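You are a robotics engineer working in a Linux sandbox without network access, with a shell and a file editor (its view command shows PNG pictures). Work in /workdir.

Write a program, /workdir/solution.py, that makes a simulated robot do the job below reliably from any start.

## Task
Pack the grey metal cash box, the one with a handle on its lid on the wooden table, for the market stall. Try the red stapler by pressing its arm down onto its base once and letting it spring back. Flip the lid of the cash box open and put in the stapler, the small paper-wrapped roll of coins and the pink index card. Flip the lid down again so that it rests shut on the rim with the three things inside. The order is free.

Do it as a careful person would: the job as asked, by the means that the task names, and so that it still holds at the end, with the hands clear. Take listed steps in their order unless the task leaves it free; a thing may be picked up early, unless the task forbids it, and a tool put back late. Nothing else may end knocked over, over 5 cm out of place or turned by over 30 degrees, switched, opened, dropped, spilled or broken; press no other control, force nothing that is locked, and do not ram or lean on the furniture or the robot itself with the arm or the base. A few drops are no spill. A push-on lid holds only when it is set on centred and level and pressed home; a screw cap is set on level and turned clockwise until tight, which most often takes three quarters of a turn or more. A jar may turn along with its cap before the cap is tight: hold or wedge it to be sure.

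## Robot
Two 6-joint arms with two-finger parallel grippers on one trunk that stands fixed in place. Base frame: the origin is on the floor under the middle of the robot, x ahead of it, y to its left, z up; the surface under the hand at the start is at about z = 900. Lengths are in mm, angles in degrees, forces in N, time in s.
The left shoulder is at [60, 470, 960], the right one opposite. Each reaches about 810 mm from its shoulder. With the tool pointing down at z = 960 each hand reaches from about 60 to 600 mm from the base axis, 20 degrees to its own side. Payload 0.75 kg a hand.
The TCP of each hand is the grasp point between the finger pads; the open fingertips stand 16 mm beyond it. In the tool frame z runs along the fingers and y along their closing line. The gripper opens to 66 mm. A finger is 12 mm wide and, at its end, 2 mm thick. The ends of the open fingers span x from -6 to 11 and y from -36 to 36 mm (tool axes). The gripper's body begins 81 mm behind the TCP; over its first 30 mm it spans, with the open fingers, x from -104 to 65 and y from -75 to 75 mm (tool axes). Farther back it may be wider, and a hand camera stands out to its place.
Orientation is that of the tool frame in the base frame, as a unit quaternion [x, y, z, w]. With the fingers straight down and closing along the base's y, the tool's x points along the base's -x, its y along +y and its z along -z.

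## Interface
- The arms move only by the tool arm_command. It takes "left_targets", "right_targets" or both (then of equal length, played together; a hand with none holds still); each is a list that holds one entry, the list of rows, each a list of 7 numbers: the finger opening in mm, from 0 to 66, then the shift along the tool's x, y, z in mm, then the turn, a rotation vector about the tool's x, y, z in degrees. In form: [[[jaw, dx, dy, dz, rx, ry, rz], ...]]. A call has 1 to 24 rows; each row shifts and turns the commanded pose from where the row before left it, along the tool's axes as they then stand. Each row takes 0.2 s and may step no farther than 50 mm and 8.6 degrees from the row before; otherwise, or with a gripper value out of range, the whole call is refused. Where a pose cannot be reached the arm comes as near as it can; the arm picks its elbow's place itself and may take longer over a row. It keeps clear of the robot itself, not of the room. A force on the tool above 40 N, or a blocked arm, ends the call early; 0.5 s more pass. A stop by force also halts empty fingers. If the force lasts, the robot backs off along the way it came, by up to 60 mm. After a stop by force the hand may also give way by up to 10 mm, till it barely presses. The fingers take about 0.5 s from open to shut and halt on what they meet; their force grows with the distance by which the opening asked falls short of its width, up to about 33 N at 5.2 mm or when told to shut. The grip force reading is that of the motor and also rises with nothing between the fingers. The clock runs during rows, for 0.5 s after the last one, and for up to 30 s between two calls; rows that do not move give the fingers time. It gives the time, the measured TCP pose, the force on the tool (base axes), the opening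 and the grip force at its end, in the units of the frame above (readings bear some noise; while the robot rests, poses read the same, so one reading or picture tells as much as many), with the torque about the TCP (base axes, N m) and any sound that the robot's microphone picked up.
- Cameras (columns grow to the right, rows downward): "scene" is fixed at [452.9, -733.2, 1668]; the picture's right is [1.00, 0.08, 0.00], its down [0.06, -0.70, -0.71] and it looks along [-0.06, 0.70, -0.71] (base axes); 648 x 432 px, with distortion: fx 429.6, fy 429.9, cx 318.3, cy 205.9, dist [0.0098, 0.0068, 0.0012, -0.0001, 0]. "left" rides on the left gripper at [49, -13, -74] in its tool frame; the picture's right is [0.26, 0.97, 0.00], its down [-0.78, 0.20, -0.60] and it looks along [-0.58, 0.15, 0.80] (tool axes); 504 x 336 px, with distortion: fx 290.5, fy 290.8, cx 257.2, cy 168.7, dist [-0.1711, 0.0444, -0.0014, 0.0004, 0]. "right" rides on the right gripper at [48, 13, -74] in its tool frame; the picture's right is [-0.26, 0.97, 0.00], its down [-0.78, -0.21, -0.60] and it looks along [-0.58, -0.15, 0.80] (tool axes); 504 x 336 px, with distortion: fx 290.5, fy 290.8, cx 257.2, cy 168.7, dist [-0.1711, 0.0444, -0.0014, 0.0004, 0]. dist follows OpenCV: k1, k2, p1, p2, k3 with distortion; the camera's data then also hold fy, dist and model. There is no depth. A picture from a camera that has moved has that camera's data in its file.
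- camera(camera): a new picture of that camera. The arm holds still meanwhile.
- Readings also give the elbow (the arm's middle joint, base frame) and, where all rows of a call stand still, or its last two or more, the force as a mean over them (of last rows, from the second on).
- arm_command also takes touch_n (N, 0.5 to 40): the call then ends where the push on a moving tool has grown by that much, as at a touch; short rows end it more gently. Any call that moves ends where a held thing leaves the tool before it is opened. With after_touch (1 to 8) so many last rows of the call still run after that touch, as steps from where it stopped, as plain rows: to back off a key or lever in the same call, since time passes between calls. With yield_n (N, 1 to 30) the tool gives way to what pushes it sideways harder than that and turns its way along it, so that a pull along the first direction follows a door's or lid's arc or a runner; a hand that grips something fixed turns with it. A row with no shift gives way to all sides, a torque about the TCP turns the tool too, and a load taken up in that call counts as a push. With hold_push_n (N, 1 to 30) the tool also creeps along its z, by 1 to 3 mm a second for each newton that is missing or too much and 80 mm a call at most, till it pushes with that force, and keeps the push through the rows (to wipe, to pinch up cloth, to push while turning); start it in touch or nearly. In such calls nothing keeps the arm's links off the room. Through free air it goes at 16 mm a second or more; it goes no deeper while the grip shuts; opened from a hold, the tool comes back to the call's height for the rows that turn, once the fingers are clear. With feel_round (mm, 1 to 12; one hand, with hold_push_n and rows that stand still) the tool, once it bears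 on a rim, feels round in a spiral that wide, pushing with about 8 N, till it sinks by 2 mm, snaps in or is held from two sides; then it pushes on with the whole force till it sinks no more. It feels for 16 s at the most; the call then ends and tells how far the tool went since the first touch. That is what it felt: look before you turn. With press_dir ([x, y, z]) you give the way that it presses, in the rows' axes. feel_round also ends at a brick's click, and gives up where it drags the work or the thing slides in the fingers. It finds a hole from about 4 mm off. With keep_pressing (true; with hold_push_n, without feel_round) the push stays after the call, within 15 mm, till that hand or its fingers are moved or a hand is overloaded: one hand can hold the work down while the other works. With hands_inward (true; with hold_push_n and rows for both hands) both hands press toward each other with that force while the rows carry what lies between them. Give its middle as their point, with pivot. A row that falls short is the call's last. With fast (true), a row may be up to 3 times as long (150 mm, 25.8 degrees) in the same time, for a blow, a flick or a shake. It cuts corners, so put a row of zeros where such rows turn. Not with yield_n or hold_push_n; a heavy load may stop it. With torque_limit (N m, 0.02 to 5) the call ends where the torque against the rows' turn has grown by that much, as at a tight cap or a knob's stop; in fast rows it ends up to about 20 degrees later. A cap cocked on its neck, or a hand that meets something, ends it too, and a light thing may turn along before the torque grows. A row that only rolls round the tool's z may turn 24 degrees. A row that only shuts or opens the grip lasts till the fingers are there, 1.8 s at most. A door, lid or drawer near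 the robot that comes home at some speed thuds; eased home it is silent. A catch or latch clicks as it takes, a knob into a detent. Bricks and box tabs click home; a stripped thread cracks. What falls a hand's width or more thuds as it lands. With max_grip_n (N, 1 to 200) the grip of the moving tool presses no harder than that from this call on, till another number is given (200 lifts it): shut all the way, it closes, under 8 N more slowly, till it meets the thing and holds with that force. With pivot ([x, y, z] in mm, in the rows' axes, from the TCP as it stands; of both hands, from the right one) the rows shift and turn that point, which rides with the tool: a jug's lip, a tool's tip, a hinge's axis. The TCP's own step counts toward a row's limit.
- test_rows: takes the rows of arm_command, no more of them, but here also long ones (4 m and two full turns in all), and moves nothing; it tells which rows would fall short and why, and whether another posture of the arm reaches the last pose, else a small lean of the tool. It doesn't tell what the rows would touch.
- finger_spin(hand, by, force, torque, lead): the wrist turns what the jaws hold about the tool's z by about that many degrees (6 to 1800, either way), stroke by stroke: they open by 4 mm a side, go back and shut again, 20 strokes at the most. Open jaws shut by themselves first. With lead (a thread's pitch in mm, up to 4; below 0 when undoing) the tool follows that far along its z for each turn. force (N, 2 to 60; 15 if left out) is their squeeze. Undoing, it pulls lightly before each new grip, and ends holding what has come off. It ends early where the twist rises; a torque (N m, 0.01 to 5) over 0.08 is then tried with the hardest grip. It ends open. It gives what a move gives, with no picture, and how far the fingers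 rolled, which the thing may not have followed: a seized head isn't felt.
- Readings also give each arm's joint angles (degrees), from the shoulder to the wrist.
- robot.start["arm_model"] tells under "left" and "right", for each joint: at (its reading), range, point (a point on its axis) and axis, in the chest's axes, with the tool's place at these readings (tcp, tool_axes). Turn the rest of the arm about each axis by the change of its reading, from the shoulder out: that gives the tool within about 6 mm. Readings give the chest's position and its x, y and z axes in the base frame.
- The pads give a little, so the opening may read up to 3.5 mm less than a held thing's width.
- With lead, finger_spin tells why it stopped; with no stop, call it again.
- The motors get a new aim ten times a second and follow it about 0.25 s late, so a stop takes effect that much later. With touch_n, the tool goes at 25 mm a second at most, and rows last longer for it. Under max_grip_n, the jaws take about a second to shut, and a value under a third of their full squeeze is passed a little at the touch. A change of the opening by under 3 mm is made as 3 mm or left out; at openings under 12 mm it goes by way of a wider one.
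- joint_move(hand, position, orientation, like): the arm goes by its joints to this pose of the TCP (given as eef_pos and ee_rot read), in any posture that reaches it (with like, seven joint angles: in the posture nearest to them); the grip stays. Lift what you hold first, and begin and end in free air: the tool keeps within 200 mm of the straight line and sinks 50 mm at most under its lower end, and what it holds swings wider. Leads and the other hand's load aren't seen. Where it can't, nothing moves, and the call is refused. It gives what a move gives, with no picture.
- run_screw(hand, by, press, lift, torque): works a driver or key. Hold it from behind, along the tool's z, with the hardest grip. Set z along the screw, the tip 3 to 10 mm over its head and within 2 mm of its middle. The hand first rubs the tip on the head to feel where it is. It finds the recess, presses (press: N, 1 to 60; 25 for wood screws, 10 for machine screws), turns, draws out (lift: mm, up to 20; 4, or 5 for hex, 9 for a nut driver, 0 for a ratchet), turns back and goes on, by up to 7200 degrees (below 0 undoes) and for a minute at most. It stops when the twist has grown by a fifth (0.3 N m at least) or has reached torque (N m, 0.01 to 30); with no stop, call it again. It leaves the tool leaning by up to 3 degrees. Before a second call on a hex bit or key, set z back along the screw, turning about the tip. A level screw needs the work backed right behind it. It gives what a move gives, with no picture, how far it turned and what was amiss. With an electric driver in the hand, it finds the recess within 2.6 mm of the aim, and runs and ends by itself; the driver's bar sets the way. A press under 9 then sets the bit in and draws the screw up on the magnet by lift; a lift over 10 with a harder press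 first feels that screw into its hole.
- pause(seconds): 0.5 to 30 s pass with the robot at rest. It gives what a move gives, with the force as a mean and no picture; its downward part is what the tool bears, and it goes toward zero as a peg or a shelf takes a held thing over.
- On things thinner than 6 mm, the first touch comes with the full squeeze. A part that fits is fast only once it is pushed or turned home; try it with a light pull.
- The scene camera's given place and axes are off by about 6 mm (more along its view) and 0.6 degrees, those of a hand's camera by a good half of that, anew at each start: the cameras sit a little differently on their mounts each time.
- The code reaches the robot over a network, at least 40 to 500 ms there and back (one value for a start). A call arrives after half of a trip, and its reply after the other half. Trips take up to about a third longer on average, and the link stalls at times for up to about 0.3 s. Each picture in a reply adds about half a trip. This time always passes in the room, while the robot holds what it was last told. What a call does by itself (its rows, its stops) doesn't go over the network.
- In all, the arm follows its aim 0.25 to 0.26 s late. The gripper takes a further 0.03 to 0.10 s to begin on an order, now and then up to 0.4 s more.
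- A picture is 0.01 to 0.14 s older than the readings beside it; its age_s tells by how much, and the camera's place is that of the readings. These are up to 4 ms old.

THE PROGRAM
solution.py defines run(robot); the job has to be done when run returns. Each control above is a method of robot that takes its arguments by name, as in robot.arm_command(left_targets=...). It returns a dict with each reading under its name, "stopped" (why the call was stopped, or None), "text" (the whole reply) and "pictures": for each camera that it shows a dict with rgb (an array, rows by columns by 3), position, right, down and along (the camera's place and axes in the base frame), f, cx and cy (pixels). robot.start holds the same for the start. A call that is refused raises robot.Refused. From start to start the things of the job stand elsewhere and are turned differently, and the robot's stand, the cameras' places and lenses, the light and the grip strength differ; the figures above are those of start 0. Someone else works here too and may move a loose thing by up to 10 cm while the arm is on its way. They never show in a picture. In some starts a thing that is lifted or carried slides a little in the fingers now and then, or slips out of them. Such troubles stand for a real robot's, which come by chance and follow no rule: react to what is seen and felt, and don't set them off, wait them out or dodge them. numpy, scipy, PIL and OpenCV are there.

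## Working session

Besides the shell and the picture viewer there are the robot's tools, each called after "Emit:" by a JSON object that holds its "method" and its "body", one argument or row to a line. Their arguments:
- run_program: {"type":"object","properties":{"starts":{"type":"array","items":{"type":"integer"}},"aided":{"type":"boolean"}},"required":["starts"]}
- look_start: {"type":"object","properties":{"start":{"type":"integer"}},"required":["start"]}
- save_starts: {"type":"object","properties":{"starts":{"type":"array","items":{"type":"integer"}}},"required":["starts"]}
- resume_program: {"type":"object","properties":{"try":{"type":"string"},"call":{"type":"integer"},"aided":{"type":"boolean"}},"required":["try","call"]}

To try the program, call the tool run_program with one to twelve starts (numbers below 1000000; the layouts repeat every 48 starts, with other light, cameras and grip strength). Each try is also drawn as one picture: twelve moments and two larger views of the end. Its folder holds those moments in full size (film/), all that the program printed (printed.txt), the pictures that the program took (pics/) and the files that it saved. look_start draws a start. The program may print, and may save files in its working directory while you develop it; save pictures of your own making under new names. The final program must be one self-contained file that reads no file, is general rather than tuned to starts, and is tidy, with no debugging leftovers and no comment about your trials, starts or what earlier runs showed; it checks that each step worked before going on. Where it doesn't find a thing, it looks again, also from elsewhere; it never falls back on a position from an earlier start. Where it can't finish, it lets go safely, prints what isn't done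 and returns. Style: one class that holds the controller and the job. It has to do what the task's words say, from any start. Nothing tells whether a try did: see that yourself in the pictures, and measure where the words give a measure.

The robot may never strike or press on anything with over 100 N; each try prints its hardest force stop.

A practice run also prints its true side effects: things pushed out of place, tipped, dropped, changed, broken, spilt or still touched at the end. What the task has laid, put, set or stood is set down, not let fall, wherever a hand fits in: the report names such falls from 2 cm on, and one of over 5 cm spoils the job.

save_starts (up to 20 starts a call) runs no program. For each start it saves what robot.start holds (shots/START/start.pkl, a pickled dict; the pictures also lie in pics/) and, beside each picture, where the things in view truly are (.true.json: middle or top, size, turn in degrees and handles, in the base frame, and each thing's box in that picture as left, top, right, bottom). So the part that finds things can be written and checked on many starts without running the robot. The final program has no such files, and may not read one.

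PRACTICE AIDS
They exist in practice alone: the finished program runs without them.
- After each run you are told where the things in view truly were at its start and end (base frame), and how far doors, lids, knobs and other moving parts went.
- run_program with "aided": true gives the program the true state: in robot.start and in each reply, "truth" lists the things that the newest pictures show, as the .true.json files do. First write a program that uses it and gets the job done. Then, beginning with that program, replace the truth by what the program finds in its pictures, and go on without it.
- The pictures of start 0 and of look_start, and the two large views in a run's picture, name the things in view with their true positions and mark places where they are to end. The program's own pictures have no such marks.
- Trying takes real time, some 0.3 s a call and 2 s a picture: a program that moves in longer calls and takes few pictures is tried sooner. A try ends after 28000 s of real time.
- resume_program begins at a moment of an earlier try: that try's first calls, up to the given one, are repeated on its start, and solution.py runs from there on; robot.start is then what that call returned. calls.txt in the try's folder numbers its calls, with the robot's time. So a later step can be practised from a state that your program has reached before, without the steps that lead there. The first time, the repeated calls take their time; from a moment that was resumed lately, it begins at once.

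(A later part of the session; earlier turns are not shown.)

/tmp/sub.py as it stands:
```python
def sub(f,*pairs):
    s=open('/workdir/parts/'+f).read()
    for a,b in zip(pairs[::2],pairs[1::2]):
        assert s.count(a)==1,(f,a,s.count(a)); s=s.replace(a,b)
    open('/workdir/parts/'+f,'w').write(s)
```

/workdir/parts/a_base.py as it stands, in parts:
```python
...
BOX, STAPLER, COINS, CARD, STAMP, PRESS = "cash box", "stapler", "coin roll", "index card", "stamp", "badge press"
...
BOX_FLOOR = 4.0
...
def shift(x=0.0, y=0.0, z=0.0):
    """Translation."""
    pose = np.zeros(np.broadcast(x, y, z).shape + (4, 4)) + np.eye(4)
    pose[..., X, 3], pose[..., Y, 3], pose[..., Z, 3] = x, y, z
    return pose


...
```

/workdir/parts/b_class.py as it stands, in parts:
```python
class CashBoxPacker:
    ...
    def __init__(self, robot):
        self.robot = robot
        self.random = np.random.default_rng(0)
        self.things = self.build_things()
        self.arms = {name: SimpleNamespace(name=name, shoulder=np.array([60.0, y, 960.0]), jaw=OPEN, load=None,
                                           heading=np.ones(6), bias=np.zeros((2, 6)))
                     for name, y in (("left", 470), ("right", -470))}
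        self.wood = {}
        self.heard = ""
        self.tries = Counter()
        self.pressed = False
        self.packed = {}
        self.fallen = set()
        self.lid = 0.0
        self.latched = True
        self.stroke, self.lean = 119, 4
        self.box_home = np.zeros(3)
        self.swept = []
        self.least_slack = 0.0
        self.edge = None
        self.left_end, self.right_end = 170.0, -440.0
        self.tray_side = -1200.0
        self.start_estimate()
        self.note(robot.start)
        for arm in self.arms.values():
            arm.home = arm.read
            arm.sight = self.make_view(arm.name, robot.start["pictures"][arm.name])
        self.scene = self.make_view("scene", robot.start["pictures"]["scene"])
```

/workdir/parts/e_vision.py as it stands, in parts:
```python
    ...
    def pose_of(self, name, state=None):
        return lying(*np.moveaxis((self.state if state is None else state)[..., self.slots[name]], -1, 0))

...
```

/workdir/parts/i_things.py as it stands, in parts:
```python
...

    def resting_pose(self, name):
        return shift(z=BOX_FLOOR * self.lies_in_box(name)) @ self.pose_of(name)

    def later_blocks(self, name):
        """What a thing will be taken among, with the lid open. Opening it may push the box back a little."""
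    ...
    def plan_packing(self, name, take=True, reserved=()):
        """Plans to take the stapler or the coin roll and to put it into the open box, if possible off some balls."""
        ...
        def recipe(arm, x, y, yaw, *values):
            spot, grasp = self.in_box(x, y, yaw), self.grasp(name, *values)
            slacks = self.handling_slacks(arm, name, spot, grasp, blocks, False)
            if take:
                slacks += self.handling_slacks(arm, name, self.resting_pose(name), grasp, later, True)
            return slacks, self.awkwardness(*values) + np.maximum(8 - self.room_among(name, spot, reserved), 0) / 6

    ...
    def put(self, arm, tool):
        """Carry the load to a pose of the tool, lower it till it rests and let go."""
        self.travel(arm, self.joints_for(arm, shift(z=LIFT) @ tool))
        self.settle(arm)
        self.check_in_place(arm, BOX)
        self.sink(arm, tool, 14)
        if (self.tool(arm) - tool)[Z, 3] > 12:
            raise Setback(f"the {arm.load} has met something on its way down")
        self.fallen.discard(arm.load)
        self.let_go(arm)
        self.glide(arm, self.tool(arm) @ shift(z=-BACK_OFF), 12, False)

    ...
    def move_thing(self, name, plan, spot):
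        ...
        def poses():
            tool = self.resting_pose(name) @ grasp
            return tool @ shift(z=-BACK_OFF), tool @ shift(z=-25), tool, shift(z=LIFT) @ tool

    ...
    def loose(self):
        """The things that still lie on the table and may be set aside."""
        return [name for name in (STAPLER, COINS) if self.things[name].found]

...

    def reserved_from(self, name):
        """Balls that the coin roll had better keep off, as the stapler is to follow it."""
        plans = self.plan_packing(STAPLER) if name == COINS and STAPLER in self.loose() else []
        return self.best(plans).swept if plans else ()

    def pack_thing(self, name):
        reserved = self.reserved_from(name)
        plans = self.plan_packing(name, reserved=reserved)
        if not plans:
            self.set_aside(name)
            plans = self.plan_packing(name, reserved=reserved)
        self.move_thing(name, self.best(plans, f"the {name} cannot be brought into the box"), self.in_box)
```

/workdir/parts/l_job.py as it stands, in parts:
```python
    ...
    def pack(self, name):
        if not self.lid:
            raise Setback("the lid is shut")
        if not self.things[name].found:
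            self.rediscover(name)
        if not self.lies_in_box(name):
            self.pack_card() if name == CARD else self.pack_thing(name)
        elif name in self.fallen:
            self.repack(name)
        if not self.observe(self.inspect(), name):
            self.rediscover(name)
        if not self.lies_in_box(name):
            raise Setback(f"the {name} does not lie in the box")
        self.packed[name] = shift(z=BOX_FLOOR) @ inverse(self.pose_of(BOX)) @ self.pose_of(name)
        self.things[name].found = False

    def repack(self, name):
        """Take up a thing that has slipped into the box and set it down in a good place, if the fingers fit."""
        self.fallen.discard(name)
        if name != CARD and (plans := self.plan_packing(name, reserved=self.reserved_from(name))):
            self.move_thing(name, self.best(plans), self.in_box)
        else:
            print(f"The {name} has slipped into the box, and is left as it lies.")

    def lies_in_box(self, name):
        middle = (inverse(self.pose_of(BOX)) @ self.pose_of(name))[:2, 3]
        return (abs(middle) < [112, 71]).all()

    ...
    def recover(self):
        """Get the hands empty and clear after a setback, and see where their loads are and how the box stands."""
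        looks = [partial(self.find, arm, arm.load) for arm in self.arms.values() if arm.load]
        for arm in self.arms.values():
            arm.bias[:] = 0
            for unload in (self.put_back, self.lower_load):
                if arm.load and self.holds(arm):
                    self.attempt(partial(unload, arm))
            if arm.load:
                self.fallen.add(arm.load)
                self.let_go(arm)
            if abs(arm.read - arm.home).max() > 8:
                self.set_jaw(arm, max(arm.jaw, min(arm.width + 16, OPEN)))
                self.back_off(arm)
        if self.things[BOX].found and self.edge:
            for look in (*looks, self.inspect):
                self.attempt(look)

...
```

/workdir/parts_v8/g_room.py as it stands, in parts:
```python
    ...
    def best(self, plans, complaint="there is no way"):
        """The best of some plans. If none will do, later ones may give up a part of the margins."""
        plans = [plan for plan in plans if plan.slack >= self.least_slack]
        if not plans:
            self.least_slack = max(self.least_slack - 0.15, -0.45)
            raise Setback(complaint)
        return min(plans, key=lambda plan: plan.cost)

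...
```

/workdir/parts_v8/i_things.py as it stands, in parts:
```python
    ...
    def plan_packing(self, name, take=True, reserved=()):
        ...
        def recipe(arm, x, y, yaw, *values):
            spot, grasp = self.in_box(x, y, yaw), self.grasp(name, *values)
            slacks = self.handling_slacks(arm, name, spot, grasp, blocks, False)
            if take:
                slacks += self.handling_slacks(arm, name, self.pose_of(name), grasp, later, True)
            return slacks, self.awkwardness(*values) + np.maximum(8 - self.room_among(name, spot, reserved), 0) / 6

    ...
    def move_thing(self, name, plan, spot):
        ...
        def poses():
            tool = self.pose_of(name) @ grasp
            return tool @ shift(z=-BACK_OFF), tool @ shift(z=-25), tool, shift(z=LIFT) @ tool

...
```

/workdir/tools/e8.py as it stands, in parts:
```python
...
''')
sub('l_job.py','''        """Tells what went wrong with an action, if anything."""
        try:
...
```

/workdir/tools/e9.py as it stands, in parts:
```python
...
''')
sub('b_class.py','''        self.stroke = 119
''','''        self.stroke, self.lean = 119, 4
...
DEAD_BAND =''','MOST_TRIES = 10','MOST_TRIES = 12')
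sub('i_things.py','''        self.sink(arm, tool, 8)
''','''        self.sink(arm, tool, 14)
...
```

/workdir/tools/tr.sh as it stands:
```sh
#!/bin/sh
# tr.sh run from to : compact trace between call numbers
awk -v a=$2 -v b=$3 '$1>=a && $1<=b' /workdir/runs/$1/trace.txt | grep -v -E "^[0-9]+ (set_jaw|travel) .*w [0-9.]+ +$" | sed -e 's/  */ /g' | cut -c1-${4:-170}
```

Emit:
{"method": "resume_program", "body": {
  "try": "048_start119",
  "call": 185,
  "aided": true
}}

```text
start 119: the program ran to its end; ended at 542 s after 122 calls; force stops 0; side effects: coin roll was dropped, not set down; coin roll was let fall 7 cm into its place; picture: runs/051_start119/film.png
truly, at the start (base frame, mm): stapler arm middle [361.0, -134.0, 941.0], turned to -0.0 degrees (shut 0.0, open 9.0); cash box lid middle [603.0, -230.0, 976.0], turned to -0.0 degrees (shut 0.0, open 105.0); stapler middle [360.0, -134.0, 916.0], turned -20.0 degrees; cash box middle [603.0, -232.0, 926.0], turned 175.0 degrees; coin roll middle [383.0, -332.0, 912.0], turned 73.0 degrees; index card middle [379.0, 188.0, 901.0], turned -91.0 degrees; rubber stamp middle [350.0, -480.0, 939.0], turned 90.0 degrees
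truly, at the end (base frame, mm): cash box lid middle [603.0, -231.0, 976.0], turned to -0.0 degrees (shut 0.0, open 105.0); cash box middle [602.0, -234.0, 926.0], turned 175.0 degrees; index card middle [617.0, -271.0, 908.0], turned 176.0 degrees; rubber stamp middle [350.0, -480.0, 939.0], turned 90.0 degrees
truly, parts that move: stapler arm turns from 0 (shut) to 9 (open) degrees: -0 at the start, -0 to 9 on the way, -0 at the end; cash box lid turns from 0 (shut) to 105 (open) degrees: -0 at the start, -0 to 105 on the way, -0 at the end; badge press ram slides from 0 (shut) to 75 (open) mm: -0 at the start, -0 to -0 on the way, -0 at the end; badge press hand lever turns from 0 (shut) to 85 (open) degrees: -0 at the start, -0 to -0 on the way, -0 at the end; postal scale tare button slides from 0 (shut) to 2 (open) mm: -0 at the start, -0 to -0 on the way, -0 at the end; binding punch punch lever turns from 0 (shut) to 70 (open) degrees: -0 at the start, -0 to -0 on the way, -0 at the end
stopped in row 8 (right hand): the held thing left the tool; the commanded pose is now the measured one 0.0
```

```bash
cd /workdir/tools; sh tr.sh 051_start119 0 75 150
```

```text
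2 >> recover t=334 cpu=0 real=515
3 set_jaw r [ 550 -305 990] e [ 0 0 -1] F [-12 -4 -3] el66 w 33.1 cash[580,-242,926,-132,0] stap[491,-467,916,-34,0] coin[595,-290,918,51,118] inde[62
5 glide r [ 545 -307 1026] e [ 1 0 -3] F [ 0 0 -9] el61 w 49.0 
8 see r coin roll True cash[ 0.5 -15.5 -1.3] coin[2.4 5.2 0.1] lid 105.0
8 >> inspect t=341 cpu=1 real=525
11 see r cash box True cash[-1. 1.8 0.3] lid 105.0
11 lid_shows_shut False true lid 105.0
13 >> pack coin roll t=350 cpu=2 real=539
13 >> take coin roll t=350 cpu=4 real=541
15 see r coin roll True cash[-1.1 1.9 -0. ] coin[2.1 3.8 0.8] lid 105.0
17 see r None False cash[-1.1 2. 0. ] lid 105.0
19 glide r [ 586 -280 948] e [1 0 0] F [-13 -5 0] el74 w 37.0 
20 see r None False cash[-1.1 2. 0. ] lid 105.0
21 glide r [ 596 -283 930] e [0 0 5] F [-17 -6 4] el73 w 37.0 inde[621,-252,905,-132,0] 
22 set_jaw r [ 598 -284 930] e [ 3 -1 5] F [-17 -8 0] el73 w 23.3 coin[600,-294,919,50,127] 
23 glide r [ 595 -283 989] e [-1 0 -6] F [ 2 0 -10] el64 w 23.3 coin[597,-293,979,50,128] inde[619,-252,905,-130,0] 
23 >> put t=367 cpu=4 real=568
24 travel r [ 580 -288 993] e [ 0 0 -2] F [21 10 1] el73 w 23.3 coin[583,-297,982,60,128] 
26 see r None False cash[-1.1 2. 0. ] lid 105.0
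27 likeness 0.85451657 true lid 105.0
28 glide r [ 580 -288 935] e [-1 0 -4] F [3 0 5] el80 w 23.3 coin[583,-297,925,61,127] 
32 glide r [ 582 -287 929] e [2 0 3] F [ 9 6 12] el81 w 23.3 coin[585,-297,919,61,127] 
33 glide r [ 583 -287 929] e [3 0 6] F [ 7 5 13] el81 w 23.3 coin[586,-296,919,61,126] inde[620,-252,905,-130,0] 
33 sink r [ 583 -287 929] e [3 0 6] F [ 7 5 13] el81 w 23.3 
34 set_jaw r [ 583 -287 930] e [3 0 6] F [3 2 2] el81 w 33.1 coin[583,-296,918,61,118] inde[619,-252,908,-130,3] 
35 glide r [ 559 -289 984] e [ 0 -3 6] F [19 9 2] el83 w 33.4 
35 >> inspect t=385 cpu=6 real=606
39 see r cash box True cash[-1. 2.3 0.5] lid 105.0
39 lid_shows_shut False true lid 105.0
39 see r coin roll True cash[-1. 2.4 0.5] coin[-0.6 4.3 0.9] lid 105.0
39 >> pack stapler t=391 cpu=8 real=618
39 >> take stapler t=391 cpu=8 real=619
42 see r stapler True cash[-0.9 2.1 0.5] stap[-2.4 1.7 0.2] lid 105.0
47 see r None False cash[-0.5 2.2 0.6] lid 105.0
49 glide r [ 502 -474 963] e [0 0 2] F [22 -2 2] el71 w 55.9 
51 see r None False cash[-0.3 2.2 0.6] lid 105.0
52 glide r [ 496 -471 938] e [0 0 1] F [22 -1 1] el76 w 55.9 
53 set_jaw r [ 497 -470 938] e [0 0 1] F [22 -3 1] el76 w 31.7 stap[490,-467,916,-34,0] 
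55 glide r [ 497 -471 1004] e [ 0 0 -2] F [ 0 -1 -11] el66 w 31.7 stap[490,-467,983,-34,1] 
56 overlap 0.9538094 true lid 105.0
56 >> put t=418 cpu=9 real=659
57 travel r [ 537 -251 1003] e [ 0 0 -7] F [-9 -5 -3] el65 w 31.7 stap[545,-245,982,-127,1] 
60 see r None False cash[-0.6 2.7 0.4] lid 105.0
61 likeness 0.9017755 true lid 105.0
62 glide r [ 537 -251 953] e [ 0 -1 -2] F [3 0 4] el74 w 31.7 stap[545,-245,931,-126,0] 
64 glide r [ 537 -250 942] e [0 1 0] F [2 0 5] el75 w 31.7 stap[545,-244,920,-127,0] 
66 glide r [ 538 -250 941] e [0 1 5] F [10 2 15] el76 w 31.7 arm0.3 
66 sink r [ 538 -250 941] e [0 1 5] F [10 2 15] el76 w 31.7 
67 set_jaw r [ 537 -251 937] e [0 0 1] F [ 0 -2 4] el76 w 43.7 arm-0.0 
68 glide r [ 528 -262 993] e [-1 0 3] F [-1 0 -9] el73 w 43.7 
68 >> inspect t=440 cpu=12 real=705
72 see r cash box True cash[0.2 2.5 0.1] lid 105.0
72 lid_shows_shut False true lid 105.0
72 see r stapler True cash[0.5 2.5 0.1] stap[0.6 0.3 0.7] lid 105.0
72 >> shut_lid t=444 cpu=13 real=715
```

```bash
cd /workdir/tools; python3 - <<'E'
import glob,numpy as np
for f in sorted(glob.glob('/workdir/runs/049_*/cycles.txt')):
    o=[]
    for l in open(f):
        a=l.split(); S=[list(map(float,s.split('/'))) for s in a[6:]]
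        if a[5]=='ok':
            d=np.diff([s[1] for s in S]); w=np.diff([s[0] for s in S]); k=d.argmin()
            o.append('.' if d.min()>-1.6 else '[%d:%.0f w%.0f>%.0f]'%(k,d[k],S[k][0],S[k+1][0]))
        else: o.append('L%d'%len(S) if a[5]=='LOST' else 'o')
    print(f.split('/')[3][9:],''.join(o))
E
grep -h other ../runs/049_*/cycles.txt | cut -c1-70
```

```text
119 ..............L3.L2.L2L2.L2L2L1L2...L1.............
16 ...L2......L1.L1.L2L1........L1.............L1L2..
21 ..........................................
32 .....................o....................
34 .[1:-2 w26>25]....L1........[1:-4 w24>24].[1:-3 w23>23][1:-6 w23>23]o....o.L3.[0:-2 w23>23].[2:-2 w23>23]..L1........
37 .........[1:-2 w27>26]....L1.L1.[2:-2 w25>23].....[1:-3 w23>23]...[1:-2 w23>23].....L2.....L1.
38 .....[0:-2 w23>23][1:-4 w26>24][1:-3 w23>23].......[0:-4 w24>24]....L1.L2.L1.L2...L1...........
47 ....................[0:-3 w26>23].....................
7 ............[0:-3 w31>24].......o..................
9 ....L1.[0:-4 w31>24]...L1o........L2.L3..L2.o...L2ooL1......L2
-28 3 5 200 0 other:the_way_is_out_of_reach 23.2/5.0/1 23.2/4.7/1
-11 16 5 200 0 other:the_way_is_out_of_reach 25.0/6.5/3 23.9/7.4/7
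2 -15 0 14 62 other:the_way_is_out_of_reach 27.9/9.9/62 27.9/9.0/62
-14 23 0 200 0 other:the_way_is_out_of_reach 25.2/6.4/2 25.2/5.6/2
-4 8 0 200 0 other:the_hand_has_met_something
20 -27 5 200 62 other:stopped_in_row_3_(right_hand):_the_force_on_the_
5 8 0 14 118 other:the_hand_has_met_something
17 -5 5 200 118 other:stopped_in_row_3_(right_hand):_the_force_on_the_
```

```bash
cd /workdir/tools; python3 - <<'E'
import glob,numpy as np,collections
C=collections.defaultdict(lambda:[0,0,0])
for s in (119,16,34,37,38,9):
    for l in open(f'/workdir/runs/049_start{s}/cycles.txt'):
        a=l.split(); S=[list(map(float,x.split('/'))) for x in a[6:]]
        if not S or not 20<S[0][0]<29 or a[5][:2]=='ot': continue
        w,d=S[0][:2]; slid=a[5]=='ok' and np.diff([x[1] for x in S]).min()<-1.6
        for k in (('flat' if w<24.2 else 'mid' if w<26.7 else 'wide','deep' if d>7 else 'shallow'),('force',a[3])):
            C[k][0]+=1; C[k][1]+=a[5]=='LOST'; C[k][2]+=int(slid)
for k in sorted(C): print(k,'n %d lost %d slid %d'%tuple(C[k]))
E
```

```text
('flat', 'deep') n 23 lost 3 slid 2
('flat', 'shallow') n 42 lost 7 slid 8
('force', '14') n 116 lost 18 slid 4
('force', '200') n 124 lost 15 slid 10
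('mid', 'deep') n 88 lost 10 slid 4
('mid', 'shallow') n 23 lost 3 slid 0
('wide', 'deep') n 48 lost 7 slid 0
('wide', 'shallow') n 16 lost 3 slid 0
```

```bash
cd /workdir/tools; python3 - <<'E'
from sub import sub
sub('b_class.py','''        self.fallen = set()
''','')
s=open('../parts/l_job.py').read()
a=s.index('    def repack'); b=s.index('    def lies_in_box')
sub('l_job.py',s[a:b],'','''        elif name in self.fallen:
            self.repack(name)
''','','''                self.fallen.add(arm.load)
''','')
sub('i_things.py','''    def reserved_from(self, name):
        """Balls that the coin roll had better keep off, as the stapler is to follow it."""
        plans = self.plan_packing(STAPLER) if name == COINS and STAPLER in self.loose() else []
        return self.best(plans).swept if plans else ()

    def pack_thing(self, name):
        reserved = self.reserved_from(name)
''','''    def pack_thing(self, name):
        last = self.plan_packing(STAPLER) if name == COINS and STAPLER in self.loose() else []
        reserved = self.best(last).swept if last else ()
''','''    def resting_pose(self, name):
        return shift(z=BOX_FLOOR * self.lies_in_box(name)) @ self.pose_of(name)

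''','','tool = self.resting_pose(name) @ grasp','tool = self.pose_of(name) @ grasp','self.resting_pose(name), grasp, later','self.pose_of(name), grasp, later','''        self.fallen.discard(arm.load)
''','')
E
cd ..; diff -r parts_v8 parts; awk 'length>120 {print FILENAME": "FNR}' parts/*.py; python3 tools/build.py exp/full.py
```

```text
diff -r parts_v8/a_base.py parts/a_base.py
48c48
< MOST_TRIES = 12
---
> PRESS_FORCE, MOST_TRIES = 34.0, 12
diff -r parts_v8/b_class.py parts/b_class.py
12a13
>         self.tries = Counter()
diff -r parts_v8/e_vision.py parts/e_vision.py
177c177
<         """Search the table for a thing, in pictures that may be out of line within some cells of the grid."""
---
>         """Search the table and the open box for a thing, in pictures that may be out of line by some grid cells."""
179c179
<         middle, leeway = thing.zone
---
>         middle, leeway = np.add(thing.zone, (40 if self.lid and name in PACKED else 0, 0))
diff -r parts_v8/i_things.py parts/i_things.py
31,32c31,35
<         left, self.heard = np.inf, ""
<         for depth in (8, 16, 22, 28, 34, 40, 46, 52, 58, 64):
---
>         depth, left, stopped, self.heard = 2, np.inf, None, ""
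>         while depth < 62 and left > -8 and not (self.pressed or stopped):
>             stiffness = (arm.force + 0.1) / max((self.tool(arm) - on)[Z, 3] + depth, 8)
>             step = np.clip((PRESS_FORCE - arm.force) / stiffness, 2, 6)
>             depth += step
35,37c38
<             self.pressed = "thud" in self.heard or -8 < left < 8 and (before - left < 0.8 or bool(stopped))
<             if self.pressed or stopped or left < -8:
<                 break
---
>             self.pressed = "thud" in self.heard or -8 < left < 8 and (before - left < step / 8 or bool(stopped))
126c127
<         _, close, there, lifted = self.prepare(arm, name, poses)
---
>         before, close, there, lifted = self.prepare(arm, name, poses)
132c133,137
<         self.grip(arm, name, GRIPS[name].widths)
---
>         if reason := self.attempt(partial(self.grip, arm, name, GRIPS[name].widths)):
>             self.set_jaw(arm, GRIPS[name].taking)
>             self.glide(arm, before, free=False)
>             self.rediscover(name)
>             raise Setback(reason)
diff -r parts_v8/l_job.py parts/l_job.py
7c7,8
<         if not self.lid and len(self.packed) < len(PACKED):
---
>         packing = [(f"put the {name} in", partial(self.pack, name)) for name in PACKED if name not in self.packed]
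>         if not self.lid and self.worth_trying(packing):
9c10
<         steps += [(f"put the {name} in", partial(self.pack, name)) for name in PACKED if name not in self.packed]
---
>         steps += packing
17a19,21
>     def worth_trying(self, steps):
>         return [step for step in steps if self.tries[step[0]] < MOST_TRIES]
> 
79,80c83
<         tries = Counter()
<         while steps := [step for step in self.steps_left() if tries[step[0]] < MOST_TRIES]:
---
>         while steps := self.worth_trying(self.steps_left()):
82c85
<             tries[description] += 1
---
>             self.tries[description] += 1
2141 lines
```

Emit:
{"method": "run_program", "body": {
  "starts": [116,121,122,123,124,126,127,128,129,130,131,132],
  "aided": true
}}

```text
start 116: the program ran to its end; ended at 456 s after 252 calls; force stops 0; side effects: none; picture: runs/052_start116/film.png
truly, at the start (base frame, mm): stapler arm middle [387.0, 203.0, 941.0], turned to -0.0 degrees (shut 0.0, open 9.0); cash box lid middle [501.0, -77.0, 976.0], turned to -0.0 degrees (shut 0.0, open 105.0); stapler middle [386.0, 203.0, 916.0], turned -10.0 degrees; cash box middle [503.0, -76.0, 926.0], turned -62.0 degrees; coin roll middle [321.0, -112.0, 912.0], turned 48.0 degrees; index card middle [355.0, 314.0, 901.0], turned 157.0 degrees; rubber stamp middle [350.0, -274.0, 939.0], turned 90.0 degrees; postal scale middle [420.0, -610.0, 909.0], turned -90.0 degrees; postal scale tare button middle [334.0, -665.0, 919.0], slid to -0.0 (shut 0.0, open 2.0); microwave door middle [6.0, -708.0, 1001.0], turned to 0.0 degrees (shut 0.0, open 100.0)
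truly, at the end (base frame, mm): cash box lid middle [492.0, -78.0, 976.0], turned to -0.0 degrees (shut 0.0, open 105.0); cash box middle [494.0, -77.0, 926.0], turned -62.0 degrees; postal scale middle [420.0, -610.0, 909.0], turned -90.0 degrees; postal scale tare button middle [334.0, -665.0, 919.0], slid to -0.0 (shut 0.0, open 2.0); rubber stamp middle [350.0, -274.0, 939.0], turned 90.0 degrees; microwave door middle [6.0, -708.0, 1001.0], turned to 0.0 degrees (shut 0.0, open 100.0)
truly, parts that move: stapler arm turns from 0 (shut) to 9 (open) degrees: -0 at the start, -0 to 8.9 on the way, -0 at the end; cash box lid turns from 0 (shut) to 105 (open) degrees: -0 at the start, -0 to 105 on the way, -0 at the end; postal scale tare button slides from 0 (shut) to 2 (open) mm: -0 at the start, -0 to -0 on the way, -0 at the end; microwave door turns from 0 (shut) to 100 (open) degrees: 0 at the start, 0 to 0 on the way, 0 at the end; badge press ram slides from 0 (shut) to 75 (open) mm: -0 at the start, -0 to -0 on the way, -0 at the end; badge press hand lever turns from 0 (shut) to 85 (open) degrees: -0 at the start, -0 to -0 on the way, -0 at the end; binding punch punch lever turns from 0 (shut) to 70 (open) degrees: -0 at the start, -0 to -0 on the way, -0 at the end; safe one key slides from 0 (shut) to 2 (open) mm: -0 at the start, -0 to -0 on the way, -0 at the end
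calls 253 t 455 cpu 55

start 121: the program ran to its end; ended at 790 s after 422 calls; force stops 0; side effects: none; picture: runs/052_start121/film.png
truly, at the start (base frame, mm): stapler arm middle [509.0, 29.0, 941.0], turned to -0.0 degrees (shut 0.0, open 9.0); cash box lid middle [630.0, -207.0, 976.0], turned to -0.0 degrees (shut 0.0, open 105.0); stapler middle [508.0, 29.0, 916.0], turned -5.0 degrees; cash box middle [628.0, -207.0, 926.0], turned 78.0 degrees; coin roll middle [466.0, -213.0, 912.0], turned 85.0 degrees; index card middle [502.0, 160.0, 901.0], turned -74.0 degrees; rubber stamp middle [450.0, -468.0, 939.0], turned 90.0 degrees
truly, at the end (base frame, mm): cash box lid middle [626.0, -201.0, 976.0], turned to -0.0 degrees (shut 0.0, open 105.0); cash box middle [623.0, -201.0, 926.0], turned 79.0 degrees; index card middle [593.0, -225.0, 905.0], turned 68.0 degrees; rubber stamp middle [450.0, -468.0, 939.0], turned 90.0 degrees
truly, parts that move: stapler arm turns from 0 (shut) to 9 (open) degrees: -0 at the start, -0 to 8.9 on the way, -0 at the end; cash box lid turns from 0 (shut) to 105 (open) degrees: -0 at the start, -0 to 105 on the way, -0 at the end; binding punch punch lever turns from 0 (shut) to 70 (open) degrees: -0 at the start, -0 to -0 on the way, -0 at the end; badge press ram slides from 0 (shut) to 75 (open) mm: -0 at the start, -0 to -0 on the way, -0 at the end; safe one key slides from 0 (shut) to 2 (open) mm: -0 at the start, -0 to -0 on the way, -0 at the end; safe two key slides from 0 (shut) to 2 (open) mm: -0 at the start, -0 to -0 on the way, -0 at the end; safe three key slides from 0 (shut) to 2 (open) mm: -0 at the start, -0 to -0 on the way, -0 at the end; safe four key slides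 from 0 (shut) to 2 (open) mm: -0 at the start, -0 to -0 on the way, -0 at the end
Could not yet open the lid: the lid did not come up.
Could not yet open the lid: the lid fell shut again.
Could not yet put the coin roll in: the coin roll does not show where it was.
calls 423 t 789 cpu 84

start 122: the program ran to its end; ended at 554 s after 316 calls; force stops 0; side effects: none; picture: runs/052_start122/film.png
truly, at the start (base frame, mm): stapler arm middle [433.0, 72.0, 941.0], turned to -0.0 degrees (shut 0.0, open 9.0); cash box lid middle [624.0, -173.0, 976.0], turned to -0.0 degrees (shut 0.0, open 105.0); stapler middle [433.0, 73.0, 916.0], turned -76.0 degrees; cash box middle [626.0, -173.0, 926.0], turned -87.0 degrees; coin roll middle [479.0, -249.0, 912.0], turned 69.0 degrees; index card middle [525.0, 286.0, 901.0], turned 93.0 degrees; rubber stamp middle [450.0, -380.0, 939.0], turned 90.0 degrees; microwave door middle [106.0, -708.0, 1001.0], turned to 0.0 degrees (shut 0.0, open 100.0); postal scale middle [520.0, -610.0, 909.0], turned -90.0 degrees
truly, at the end (base frame, mm): stapler arm middle [614.0, -170.0, 947.0], turned to -0.0 degrees (shut 0.0, open 9.0); cash box lid middle [622.0, -166.0, 976.0], turned to -0.0 degrees (shut 0.0, open 105.0); stapler middle [616.0, -169.0, 922.0], turned -121.0 degrees; cash box middle [624.0, -166.0, 926.0], turned -85.0 degrees; index card middle [650.0, -168.0, 905.0], turned 87.0 degrees; rubber stamp middle [450.0, -380.0, 939.0], turned 90.0 degrees; microwave door middle [106.0, -708.0, 1001.0], turned to 0.0 degrees (shut 0.0, open 100.0); postal scale middle [520.0, -610.0, 909.0], turned -90.0 degrees
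truly, parts that move: stapler arm turns from 0 (shut) to 9 (open) degrees: -0 at the start, -0 to 9 on the way, -0 at the end; cash box lid turns from 0 (shut) to 105 (open) degrees: -0 at the start, -0 to 105 on the way, -0 at the end; microwave door turns from 0 (shut) to 100 (open) degrees: 0 at the start, 0 to 0 on the way, 0 at the end; postal scale tare button slides from 0 (shut) to 2 (open) mm: -0 at the start, -0 to -0 on the way, -0 at the end; badge press ram slides from 0 (shut) to 75 (open) mm: -0 at the start, -0 to -0 on the way, -0 at the end; badge press hand lever turns from 0 (shut) to 85 (open) degrees: -0 at the start, -0 to -0 on the way, -0 at the end; binding punch punch lever turns from 0 (shut) to 70 (open) degrees: -0 at the start, -0 to -0 on the way, -0 at the end; safe three key slides from 0 (shut) to 2 (open) mm: -0 at the start, -0 to -0 on the way, -0 at the end
calls 317 t 554 cpu 58

start 123: the program ran to its end; ended at 655 s after 348 calls; force stops 0; side effects: none; picture: runs/052_start123/film.png
truly, at the start (base frame, mm): stapler arm middle [404.0, 32.0, 941.0], turned to -0.0 degrees (shut 0.0, open 9.0); cash box lid middle [575.0, -101.0, 976.0], turned to -0.0 degrees (shut 0.0, open 105.0); stapler middle [403.0, 33.0, 916.0], turned -63.0 degrees; cash box middle [577.0, -101.0, 926.0], turned -77.0 degrees; coin roll middle [366.0, -122.0, 912.0], turned -144.0 degrees; index card middle [445.0, 198.0, 901.0], turned -48.0 degrees; rubber stamp middle [400.0, -331.0, 939.0], turned 90.0 degrees; postal scale tare button middle [384.0, -715.0, 919.0], slid to -0.0 (shut 0.0, open 2.0); postal scale middle [470.0, -660.0, 909.0], turned -90.0 degrees; microwave door middle [56.0, -758.0, 1001.0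], turned to 0.0 degrees (shut 0.0, open 100.0)
truly, at the end (base frame, mm): cash box lid middle [568.0, -103.0, 976.0], turned to -0.0 degrees (shut 0.0, open 105.0); cash box middle [570.0, -102.0, 926.0], turned -77.0 degrees; index card middle [588.0, -89.0, 906.0], turned -73.0 degrees; rubber stamp middle [400.0, -331.0, 939.0], turned 90.0 degrees; postal scale tare button middle [384.0, -715.0, 919.0], slid to -0.0 (shut 0.0, open 2.0); postal scale middle [470.0, -660.0, 909.0], turned -90.0 degrees; microwave door middle [56.0, -758.0, 1001.0], turned to 0.0 degrees (shut 0.0, open 100.0)
truly, parts that move: stapler arm turns from 0 (shut) to 9 (open) degrees: -0 at the start, -0 to 9 on the way, -0 at the end; cash box lid turns from 0 (shut) to 105 (open) degrees: -0 at the start, -0 to 105 on the way, -0 at the end; postal scale tare button slides from 0 (shut) to 2 (open) mm: -0 at the start, -0 to -0 on the way, -0 at the end; microwave door turns from 0 (shut) to 100 (open) degrees: 0 at the start, 0 to 0 on the way, 0 at the end; badge press ram slides from 0 (shut) to 75 (open) mm: -0 at the start, -0 to -0 on the way, -0 at the end; badge press hand lever turns from 0 (shut) to 85 (open) degrees: -0 at the start, -0 to -0 on the way, -0 at the end; binding punch punch lever turns from 0 (shut) to 70 (open) degrees: -0 at the start, -0 to -0 on the way, -0 at the end; safe two key slides from 0 (shut) to 2 (open) mm: -0 at the start, -0 to -0 on the way, -0 at the end
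calls 349 t 654 cpu 72

start 124: the program ran to its end; ended at 467 s after 283 calls; force stops 0; side effects: none; picture: runs/052_start124/film.png
truly, at the start (base frame, mm): stapler arm middle [471.0, 134.0, 941.0], turned to -0.0 degrees (shut 0.0, open 9.0); cash box lid middle [538.0, -72.0, 976.0], turned to -0.0 degrees (shut 0.0, open 105.0); stapler middle [470.0, 134.0, 916.0], turned 0.0 degrees; cash box middle [538.0, -70.0, 926.0], turned 12.0 degrees; coin roll middle [497.0, -265.0, 912.0], turned 48.0 degrees; index card middle [462.0, 225.0, 901.0], turned 10.0 degrees; rubber stamp middle [400.0, -316.0, 939.0], turned 90.0 degrees; postal scale tare button middle [384.0, -715.0, 919.0], slid to -0.0 (shut 0.0, open 2.0); postal scale middle [470.0, -660.0, 909.0], turned -90.0 degrees; microwave door middle [56.0, -758.0, 1001.0], turned to 0.0 degrees (shut 0.0, open 100.0)
truly, at the end (base frame, mm): cash box lid middle [536.0, -56.0, 976.0], turned to -0.0 degrees (shut 0.0, open 105.0); cash box middle [536.0, -54.0, 926.0], turned 10.0 degrees; coin roll middle [468.0, -29.0, 918.0], turned 21.0 degrees; index card middle [551.0, -61.0, 907.0], turned -2.0 degrees; rubber stamp middle [400.0, -316.0, 939.0], turned 90.0 degrees; postal scale tare button middle [384.0, -715.0, 919.0], slid to -0.0 (shut 0.0, open 2.0); postal scale middle [470.0, -660.0, 909.0], turned -90.0 degrees; microwave door middle [56.0, -758.0, 1001.0], turned to 0.0 degrees (shut 0.0, open 100.0)
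truly, parts that move: stapler arm turns from 0 (shut) to 9 (open) degrees: -0 at the start, -0 to 9 on the way, -0 at the end; cash box lid turns from 0 (shut) to 105 (open) degrees: -0 at the start, -0 to 105 on the way, -0 at the end; postal scale tare button slides from 0 (shut) to 2 (open) mm: -0 at the start, -0 to -0 on the way, -0 at the end; microwave door turns from 0 (shut) to 100 (open) degrees: 0 at the start, 0 to 0 on the way, 0 at the end; badge press ram slides from 0 (shut) to 75 (open) mm: -0 at the start, -0 to -0 on the way, -0 at the end; binding punch punch lever turns from 0 (shut) to 70 (open) degrees: -0 at the start, -0 to -0 on the way, -0 at the end; safe three key slides from 0 (shut) to 2 (open) mm: -0 at the start, -0 to -0 on the way, -0 at the end; safe two key slides from 0 (shut) to 2 (open) mm: -0 at the start, -0 to -0 on the way, -0 at the end
calls 284 t 466 cpu 63

start 126: the program ran to its end; ended at 592 s after 327 calls; force stops 0; side effects: none; picture: runs/052_start126/film.png
truly, at the start (base frame, mm): stapler arm middle [448.0, 33.0, 941.0], turned to -0.0 degrees (shut 0.0, open 9.0); cash box lid middle [473.0, -132.0, 976.0], turned to -0.0 degrees (shut 0.0, open 105.0); stapler middle [447.0, 32.0, 916.0], turned 28.0 degrees; cash box middle [473.0, -134.0, 926.0], turned -179.0 degrees; coin roll middle [482.0, -281.0, 912.0], turned 157.0 degrees; index card middle [409.0, 234.0, 901.0], turned 160.0 degrees; rubber stamp middle [400.0, -430.0, 939.0], turned 90.0 degrees; postal scale tare button middle [384.0, -715.0, 919.0], slid to -0.0 (shut 0.0, open 2.0); postal scale middle [470.0, -660.0, 909.0], turned -90.0 degrees; microwave door middle [56.0, -758.0, 1001.0], turned to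 0.0 degrees (shut 0.0, open 100.0)
truly, at the end (base frame, mm): stapler arm middle [445.0, -129.0, 947.0], turned to -0.0 degrees (shut 0.0, open 9.0); cash box lid middle [468.0, -129.0, 976.0], turned to -0.0 degrees (shut 0.0, open 105.0); stapler middle [444.0, -130.0, 922.0], turned 9.0 degrees; cash box middle [468.0, -132.0, 926.0], turned -179.0 degrees; index card middle [431.0, -147.0, 905.0], turned 25.0 degrees; rubber stamp middle [400.0, -430.0, 939.0], turned 90.0 degrees; postal scale tare button middle [384.0, -715.0, 919.0], slid to -0.0 (shut 0.0, open 2.0); postal scale middle [470.0, -660.0, 909.0], turned -90.0 degrees; microwave door middle [56.0, -758.0, 1001.0], turned to 0.0 degrees (shut 0.0, open 100.0)
truly, parts that move: stapler arm turns from 0 (shut) to 9 (open) degrees: -0 at the start, -0 to 9 on the way, -0 at the end; cash box lid turns from 0 (shut) to 105 (open) degrees: -0 at the start, -0 to 105 on the way, -0 at the end; postal scale tare button slides from 0 (shut) to 2 (open) mm: -0 at the start, -0 to -0 on the way, -0 at the end; microwave door turns from 0 (shut) to 100 (open) degrees: 0 at the start, 0 to 0 on the way, 0 at the end; badge press ram slides from 0 (shut) to 75 (open) mm: -0 at the start, -0 to -0 on the way, -0 at the end; badge press hand lever turns from 0 (shut) to 85 (open) degrees: -0 at the start, -0 to -0 on the way, -0 at the end; safe three key slides from 0 (shut) to 2 (open) mm: -0 at the start, -0 to -0 on the way, -0 at the end; top filing cabinet drawer slides from 0 (shut) to 535 (open) mm: 0 at the start, 0 to 0 on the way, 0 at the end
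Could not yet put the coin roll in: stopped in row 8 (right hand): the held thing left the tool; the commanded pose is now the measured one.
Could not yet put the coin roll in: the coin roll has been moved.
calls 328 t 591 cpu 70

start 127: the program ran to its end; ended at 544 s after 324 calls; force stops 0; side effects: none; picture: runs/052_start127/film.png
truly, at the start (base frame, mm): stapler arm middle [351.0, -30.0, 941.0], turned to -0.0 degrees (shut 0.0, open 9.0); cash box lid middle [524.0, -134.0, 976.0], turned to -0.0 degrees (shut 0.0, open 105.0); stapler middle [352.0, -29.0, 916.0], turned -128.0 degrees; cash box middle [522.0, -134.0, 926.0], turned 91.0 degrees; coin roll middle [316.0, -183.0, 912.0], turned -151.0 degrees; index card middle [361.0, 319.0, 901.0], turned -148.0 degrees; rubber stamp middle [350.0, -380.0, 939.0], turned 90.0 degrees; postal scale middle [420.0, -610.0, 909.0], turned -90.0 degrees; postal scale tare button middle [334.0, -665.0, 919.0], slid to -0.0 (shut 0.0, open 2.0); microwave door middle [6.0, -708.0, 1001.0], turned to 0.0 degrees (shut 0.0, open 100.0); badge press ram middle [705.0, -310.0, 1046.0], slid to -0.0 (shut 0.0, open 75.0)
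truly, at the end (base frame, mm): cash box lid middle [515.0, -128.0, 976.0], turned to -0.0 degrees (shut 0.0, open 105.0); cash box middle [513.0, -128.0, 926.0], turned 92.0 degrees; index card middle [496.0, -153.0, 905.0], turned -92.0 degrees; rubber stamp middle [350.0, -380.0, 939.0], turned 90.0 degrees; postal scale middle [420.0, -610.0, 909.0], turned -90.0 degrees; postal scale tare button middle [334.0, -665.0, 919.0], slid to -0.0 (shut 0.0, open 2.0); badge press ram middle [705.0, -310.0, 1046.0], slid to -0.0 (shut 0.0, open 75.0)
truly, parts that move: stapler arm turns from 0 (shut) to 9 (open) degrees: -0 at the start, -0 to 9 on the way, -0 at the end; cash box lid turns from 0 (shut) to 105 (open) degrees: -0 at the start, -0 to 105 on the way, -0 at the end; postal scale tare button slides from 0 (shut) to 2 (open) mm: -0 at the start, -0 to -0 on the way, -0 at the end; microwave door turns from 0 (shut) to 100 (open) degrees: 0 at the start, 0 to 0 on the way, 0 at the end; badge press ram slides from 0 (shut) to 75 (open) mm: -0 at the start, -0 to -0 on the way, -0 at the end; binding punch punch lever turns from 0 (shut) to 70 (open) degrees: -0 at the start, -0 to -0 on the way, -0 at the end; badge press hand lever turns from 0 (shut) to 85 (open) degrees: -0 at the start, -0 to -0 on the way, -0 at the end; safe three key slides from 0 (shut) to 2 (open) mm: -0 at the start, -0 to -0 on the way, -0 at the end
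calls 325 t 543 cpu 62

start 128: the program ran to its end; ended at 547 s after 277 calls; force stops 0; side effects: none; picture: runs/052_start128/film.png
truly, at the start (base frame, mm): stapler arm middle [364.0, 146.0, 941.0], turned to -0.0 degrees (shut 0.0, open 9.0); cash box lid middle [547.0, -52.0, 976.0], turned to -0.0 degrees (shut 0.0, open 105.0); stapler middle [363.0, 146.0, 916.0], turned -10.0 degrees; cash box middle [547.0, -50.0, 926.0], turned 11.0 degrees; coin roll middle [392.0, -229.0, 912.0], turned 111.0 degrees; index card middle [407.0, 305.0, 901.0], turned -34.0 degrees; rubber stamp middle [350.0, -330.0, 939.0], turned 90.0 degrees; postal scale tare button middle [334.0, -615.0, 919.0], slid to -0.0 (shut 0.0, open 2.0); postal scale middle [420.0, -560.0, 909.0], turned -90.0 degrees; outgoing parcel middle [450.0, -800.0, 934.0], turned 90.0 degrees
truly, at the end (base frame, mm): stapler arm middle [534.0, -99.0, 947.0], turned to -0.0 degrees (shut 0.0, open 9.0); cash box lid middle [556.0, -82.0, 976.0], turned to -0.0 degrees (shut 0.0, open 105.0); stapler middle [533.0, -99.0, 922.0], turned 17.0 degrees; cash box middle [556.0, -80.0, 926.0], turned 9.0 degrees; index card middle [553.0, -69.0, 905.0], turned -21.0 degrees; rubber stamp middle [350.0, -330.0, 939.0], turned 90.0 degrees; postal scale tare button middle [334.0, -615.0, 919.0], slid to -0.0 (shut 0.0, open 2.0); postal scale middle [420.0, -560.0, 909.0], turned -90.0 degrees; microwave door middle [6.0, -658.0, 1001.0], turned to 0.0 degrees (shut 0.0, open 100.0); outgoing parcel middle [450.0, -800.0, 934.0], turned 90.0 degrees
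truly, parts that move: stapler arm turns from 0 (shut) to 9 (open) degrees: -0 at the start, -0 to 9 on the way, -0 at the end; cash box lid turns from 0 (shut) to 105 (open) degrees: -0 at the start, -0 to 105 on the way, -0 at the end; postal scale tare button slides from 0 (shut) to 2 (open) mm: -0 at the start, -0 to -0 on the way, -0 at the end; badge press ram slides from 0 (shut) to 75 (open) mm: -0 at the start, -0 to -0 on the way, -0 at the end; badge press hand lever turns from 0 (shut) to 85 (open) degrees: -0 at the start, -0 to -0 on the way, -0 at the end; binding punch punch lever turns from 0 (shut) to 70 (open) degrees: -0 at the start, -0 to -0 on the way, -0 at the end; safe three key slides from 0 (shut) to 2 (open) mm: -0 at the start, -0 to -0 on the way, -0 at the end; safe two key slides from 0 (shut) to 2 (open) mm: -0 at the start, -0 to -0 on the way, -0 at the end
Could not yet open the lid: the cash box has been moved.
calls 278 t 546 cpu 67

start 129: the program ran to its end; ended at 351 s after 215 calls; force stops 0; side effects: none; picture: runs/052_start129/film.png
truly, at the start (base frame, mm): stapler arm middle [359.0, 7.0, 941.0], turned to -0.0 degrees (shut 0.0, open 9.0); cash box lid middle [593.0, -92.0, 976.0], turned to -0.0 degrees (shut 0.0, open 105.0); stapler middle [359.0, 6.0, 916.0], turned 83.0 degrees; cash box middle [593.0, -90.0, 926.0], turned 12.0 degrees; coin roll middle [377.0, -124.0, 912.0], turned 76.0 degrees; index card middle [369.0, 224.0, 901.0], turned -117.0 degrees; rubber stamp middle [350.0, -364.0, 939.0], turned 90.0 degrees; postal scale middle [420.0, -710.0, 909.0], turned -90.0 degrees; postal scale tare button middle [334.0, -765.0, 919.0], slid to -0.0 (shut 0.0, open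 2.0)
truly, at the end (base frame, mm): stapler arm middle [569.0, -96.0, 947.0], turned to -0.0 degrees (shut 0.0, open 9.0); cash box lid middle [592.0, -82.0, 976.0], turned to -0.0 degrees (shut 0.0, open 105.0); stapler middle [567.0, -96.0, 922.0], turned 17.0 degrees; cash box middle [591.0, -80.0, 926.0], turned 12.0 degrees; index card middle [603.0, -84.0, 905.0], turned -149.0 degrees; rubber stamp middle [350.0, -364.0, 939.0], turned 90.0 degrees; postal scale middle [420.0, -710.0, 909.0], turned -90.0 degrees; postal scale tare button middle [334.0, -765.0, 919.0], slid to -0.0 (shut 0.0, open 2.0)
truly, parts that move: stapler arm turns from 0 (shut) to 9 (open) degrees: -0 at the start, -0 to 9 on the way, -0 at the end; cash box lid turns from 0 (shut) to 105 (open) degrees: -0 at the start, -0 to 105 on the way, -0 at the end; postal scale tare button slides from 0 (shut) to 2 (open) mm: -0 at the start, -0 to -0 on the way, -0 at the end; badge press ram slides from 0 (shut) to 75 (open) mm: -0 at the start, -0 to -0 on the way, -0 at the end; badge press hand lever turns from 0 (shut) to 85 (open) degrees: -0 at the start, -0 to -0 on the way, -0 at the end; binding punch punch lever turns from 0 (shut) to 70 (open) degrees: -0 at the start, -0 to -0 on the way, -0 at the end
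calls 216 t 351 cpu 43

start 130: the program ran to its end; ended at 329 s after 197 calls; force stops 0; side effects: none; picture: runs/052_start130/film.png
truly, at the start (base frame, mm): stapler arm middle [323.0, 40.0, 941.0], turned to -0.0 degrees (shut 0.0, open 9.0); cash box lid middle [523.0, -73.0, 976.0], turned to -0.0 degrees (shut 0.0, open 105.0); stapler middle [323.0, 39.0, 916.0], turned 70.0 degrees; cash box middle [523.0, -71.0, 926.0], turned -4.0 degrees; coin roll middle [321.0, -229.0, 912.0], turned -159.0 degrees; index card middle [385.0, 282.0, 901.0], turned 49.0 degrees; rubber stamp middle [350.0, -380.0, 939.0], turned 90.0 degrees; postal scale middle [420.0, -610.0, 909.0], turned -90.0 degrees; postal scale tare button middle [334.0, -665.0, 919.0], slid to -0.0 (shut 0.0, open 2.0); microwave door middle [6.0, -708.0, 1001.0], turned to 0.0 degrees (shut 0.0, open 100.0); badge press ram middle [705.0, -310.0, 1046.0], slid to -0.0 (shut 0.0, open 75.0)
truly, at the end (base frame, mm): stapler arm middle [477.0, -49.0, 947.0], turned to -0.0 degrees (shut 0.0, open 9.0); cash box lid middle [523.0, -56.0, 976.0], turned to -0.0 degrees (shut 0.0, open 105.0); stapler middle [476.0, -50.0, 922.0], turned 44.0 degrees; cash box middle [523.0, -54.0, 926.0], turned -5.0 degrees; index card middle [536.0, -69.0, 905.0], turned -2.0 degrees; rubber stamp middle [350.0, -380.0, 939.0], turned 90.0 degrees; postal scale middle [420.0, -610.0, 909.0], turned -90.0 degrees; postal scale tare button middle [334.0, -665.0, 919.0], slid to -0.0 (shut 0.0, open 2.0); microwave door middle [6.0, -708.0, 1001.0], turned to 0.0 degrees (shut 0.0, open 100.0)
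truly, parts that move: stapler arm turns from 0 (shut) to 9 (open) degrees: -0 at the start, -0 to 9 on the way, -0 at the end; cash box lid turns from 0 (shut) to 105 (open) degrees: -0 at the start, -0 to 105 on the way, -0 at the end; postal scale tare button slides from 0 (shut) to 2 (open) mm: -0 at the start, -0 to -0 on the way, -0 at the end; microwave door turns from 0 (shut) to 100 (open) degrees: 0 at the start, 0 to 0 on the way, 0 at the end; badge press ram slides from 0 (shut) to 75 (open) mm: -0 at the start, -0 to -0 on the way, -0 at the end; badge press hand lever turns from 0 (shut) to 85 (open) degrees: -0 at the start, -0 to -0 on the way, -0 at the end; binding punch punch lever turns from 0 (shut) to 70 (open) degrees: -0 at the start, -0 to -0 on the way, -0 at the end; safe one key slides from 0 (shut) to 2 (open) mm: -0 at the start, -0 to -0 on the way, -0 at the end
calls 198 t 328 cpu 44

start 131: the program ran to its end; ended at 498 s after 257 calls; force stops 0; side effects: none; picture: runs/052_start131/film.png
truly, at the start (base frame, mm): stapler arm middle [439.0, -11.0, 941.0], turned to -0.0 degrees (shut 0.0, open 9.0); cash box lid middle [626.0, -191.0, 976.0], turned to -0.0 degrees (shut 0.0, open 105.0); stapler middle [438.0, -10.0, 916.0], turned -34.0 degrees; cash box middle [626.0, -189.0, 926.0], turned 1.0 degrees; coin roll middle [431.0, -183.0, 912.0], turned 49.0 degrees; index card middle [441.0, 111.0, 901.0], turned -12.0 degrees; rubber stamp middle [400.0, -424.0, 939.0], turned 90.0 degrees; postal scale middle [470.0, -760.0, 909.0], turned -90.0 degrees; postal scale tare button middle [384.0, -815.0, 919.0], slid to -0.0 (shut 0.0, open 2.0)
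truly, at the end (base frame, mm): stapler arm middle [594.0, -182.0, 948.0], turned to -0.0 degrees (shut 0.0, open 9.0); cash box lid middle [626.0, -174.0, 976.0], turned to -0.0 degrees (shut 0.0, open 105.0); stapler middle [596.0, -182.0, 923.0], turned -161.0 degrees; cash box middle [626.0, -172.0, 926.0], turned -1.0 degrees; index card middle [643.0, -170.0, 907.0], turned -21.0 degrees; rubber stamp middle [400.0, -424.0, 939.0], turned 90.0 degrees; postal scale middle [470.0, -760.0, 909.0], turned -90.0 degrees; postal scale tare button middle [384.0, -815.0, 919.0], slid to -0.0 (shut 0.0, open 2.0)
truly, parts that move: stapler arm turns from 0 (shut) to 9 (open) degrees: -0 at the start, -0 to 9 on the way, -0 at the end; cash box lid turns from 0 (shut) to 105 (open) degrees: -0 at the start, -0 to 105 on the way, -0 at the end; postal scale tare button slides from 0 (shut) to 2 (open) mm: -0 at the start, -0 to -0 on the way, -0 at the end; badge press ram slides from 0 (shut) to 75 (open) mm: -0 at the start, -0 to -0 on the way, -0 at the end; safe two key slides from 0 (shut) to 2 (open) mm: -0 at the start, -0 to -0 on the way, -0 at the end; safe three key slides from 0 (shut) to 2 (open) mm: -0 at the start, -0 to -0 on the way, -0 at the end; safe one key slides from 0 (shut) to 2 (open) mm: -0 at the start, -0 to -0 on the way, -0 at the end; badge press hand lever turns from 0 (shut) to 85 (open) degrees: -0 at the start, -0 to -0 on the way, -0 at the end
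calls 258 t 498 cpu 50

start 132: the program ran to its end; ended at 534 s after 287 calls; force stops 0; side effects: none; picture: runs/052_start132/film.png
truly, at the start (base frame, mm): stapler arm middle [380.0, 168.0, 941.0], turned to -0.0 degrees (shut 0.0, open 9.0); cash box lid middle [399.0, -38.0, 976.0], turned to -0.0 degrees (shut 0.0, open 105.0); stapler middle [381.0, 167.0, 916.0], turned 153.0 degrees; cash box middle [400.0, -36.0, 926.0], turned -20.0 degrees; coin roll middle [422.0, -263.0, 912.0], turned -140.0 degrees; index card middle [379.0, 309.0, 901.0], turned 47.0 degrees; postal scale middle [420.0, -610.0, 909.0], turned -90.0 degrees; postal scale tare button middle [334.0, -665.0, 919.0], slid to -0.0 (shut 0.0, open 2.0); rubber stamp middle [350.0, -273.0, 939.0], turned 90.0 degrees; microwave door middle [6.0, -708.0, 1001.0], turned to 0.0 degrees (shut 0.0, open 100.0)
truly, at the end (base frame, mm): cash box lid middle [402.0, -41.0, 976.0], turned to -0.0 degrees (shut 0.0, open 105.0); cash box middle [402.0, -39.0, 926.0], turned -20.0 degrees; rubber stamp middle [350.0, -273.0, 939.0], turned 90.0 degrees; postal scale middle [420.0, -610.0, 909.0], turned -90.0 degrees; postal scale tare button middle [334.0, -665.0, 919.0], slid to -0.0 (shut 0.0, open 2.0); microwave door middle [6.0, -708.0, 1001.0], turned to 0.0 degrees (shut 0.0, open 100.0)
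truly, parts that move: stapler arm turns from 0 (shut) to 9 (open) degrees: -0 at the start, -0 to 8.9 on the way, -0 at the end; cash box lid turns from 0 (shut) to 105 (open) degrees: -0 at the start, -0 to 105 on the way, -0 at the end; postal scale tare button slides from 0 (shut) to 2 (open) mm: -0 at the start, -0 to -0 on the way, -0 at the end; microwave door turns from 0 (shut) to 100 (open) degrees: 0 at the start, 0 to 0 on the way, 0 at the end; badge press ram slides from 0 (shut) to 75 (open) mm: -0 at the start, -0 to -0 on the way, -0 at the end; badge press hand lever turns from 0 (shut) to 85 (open) degrees: -0 at the start, -0 to -0 on the way, -0 at the end; binding punch punch lever turns from 0 (shut) to 70 (open) degrees: -0 at the start, -0 to -0 on the way, -0 at the end
calls 288 t 533 cpu 57
```

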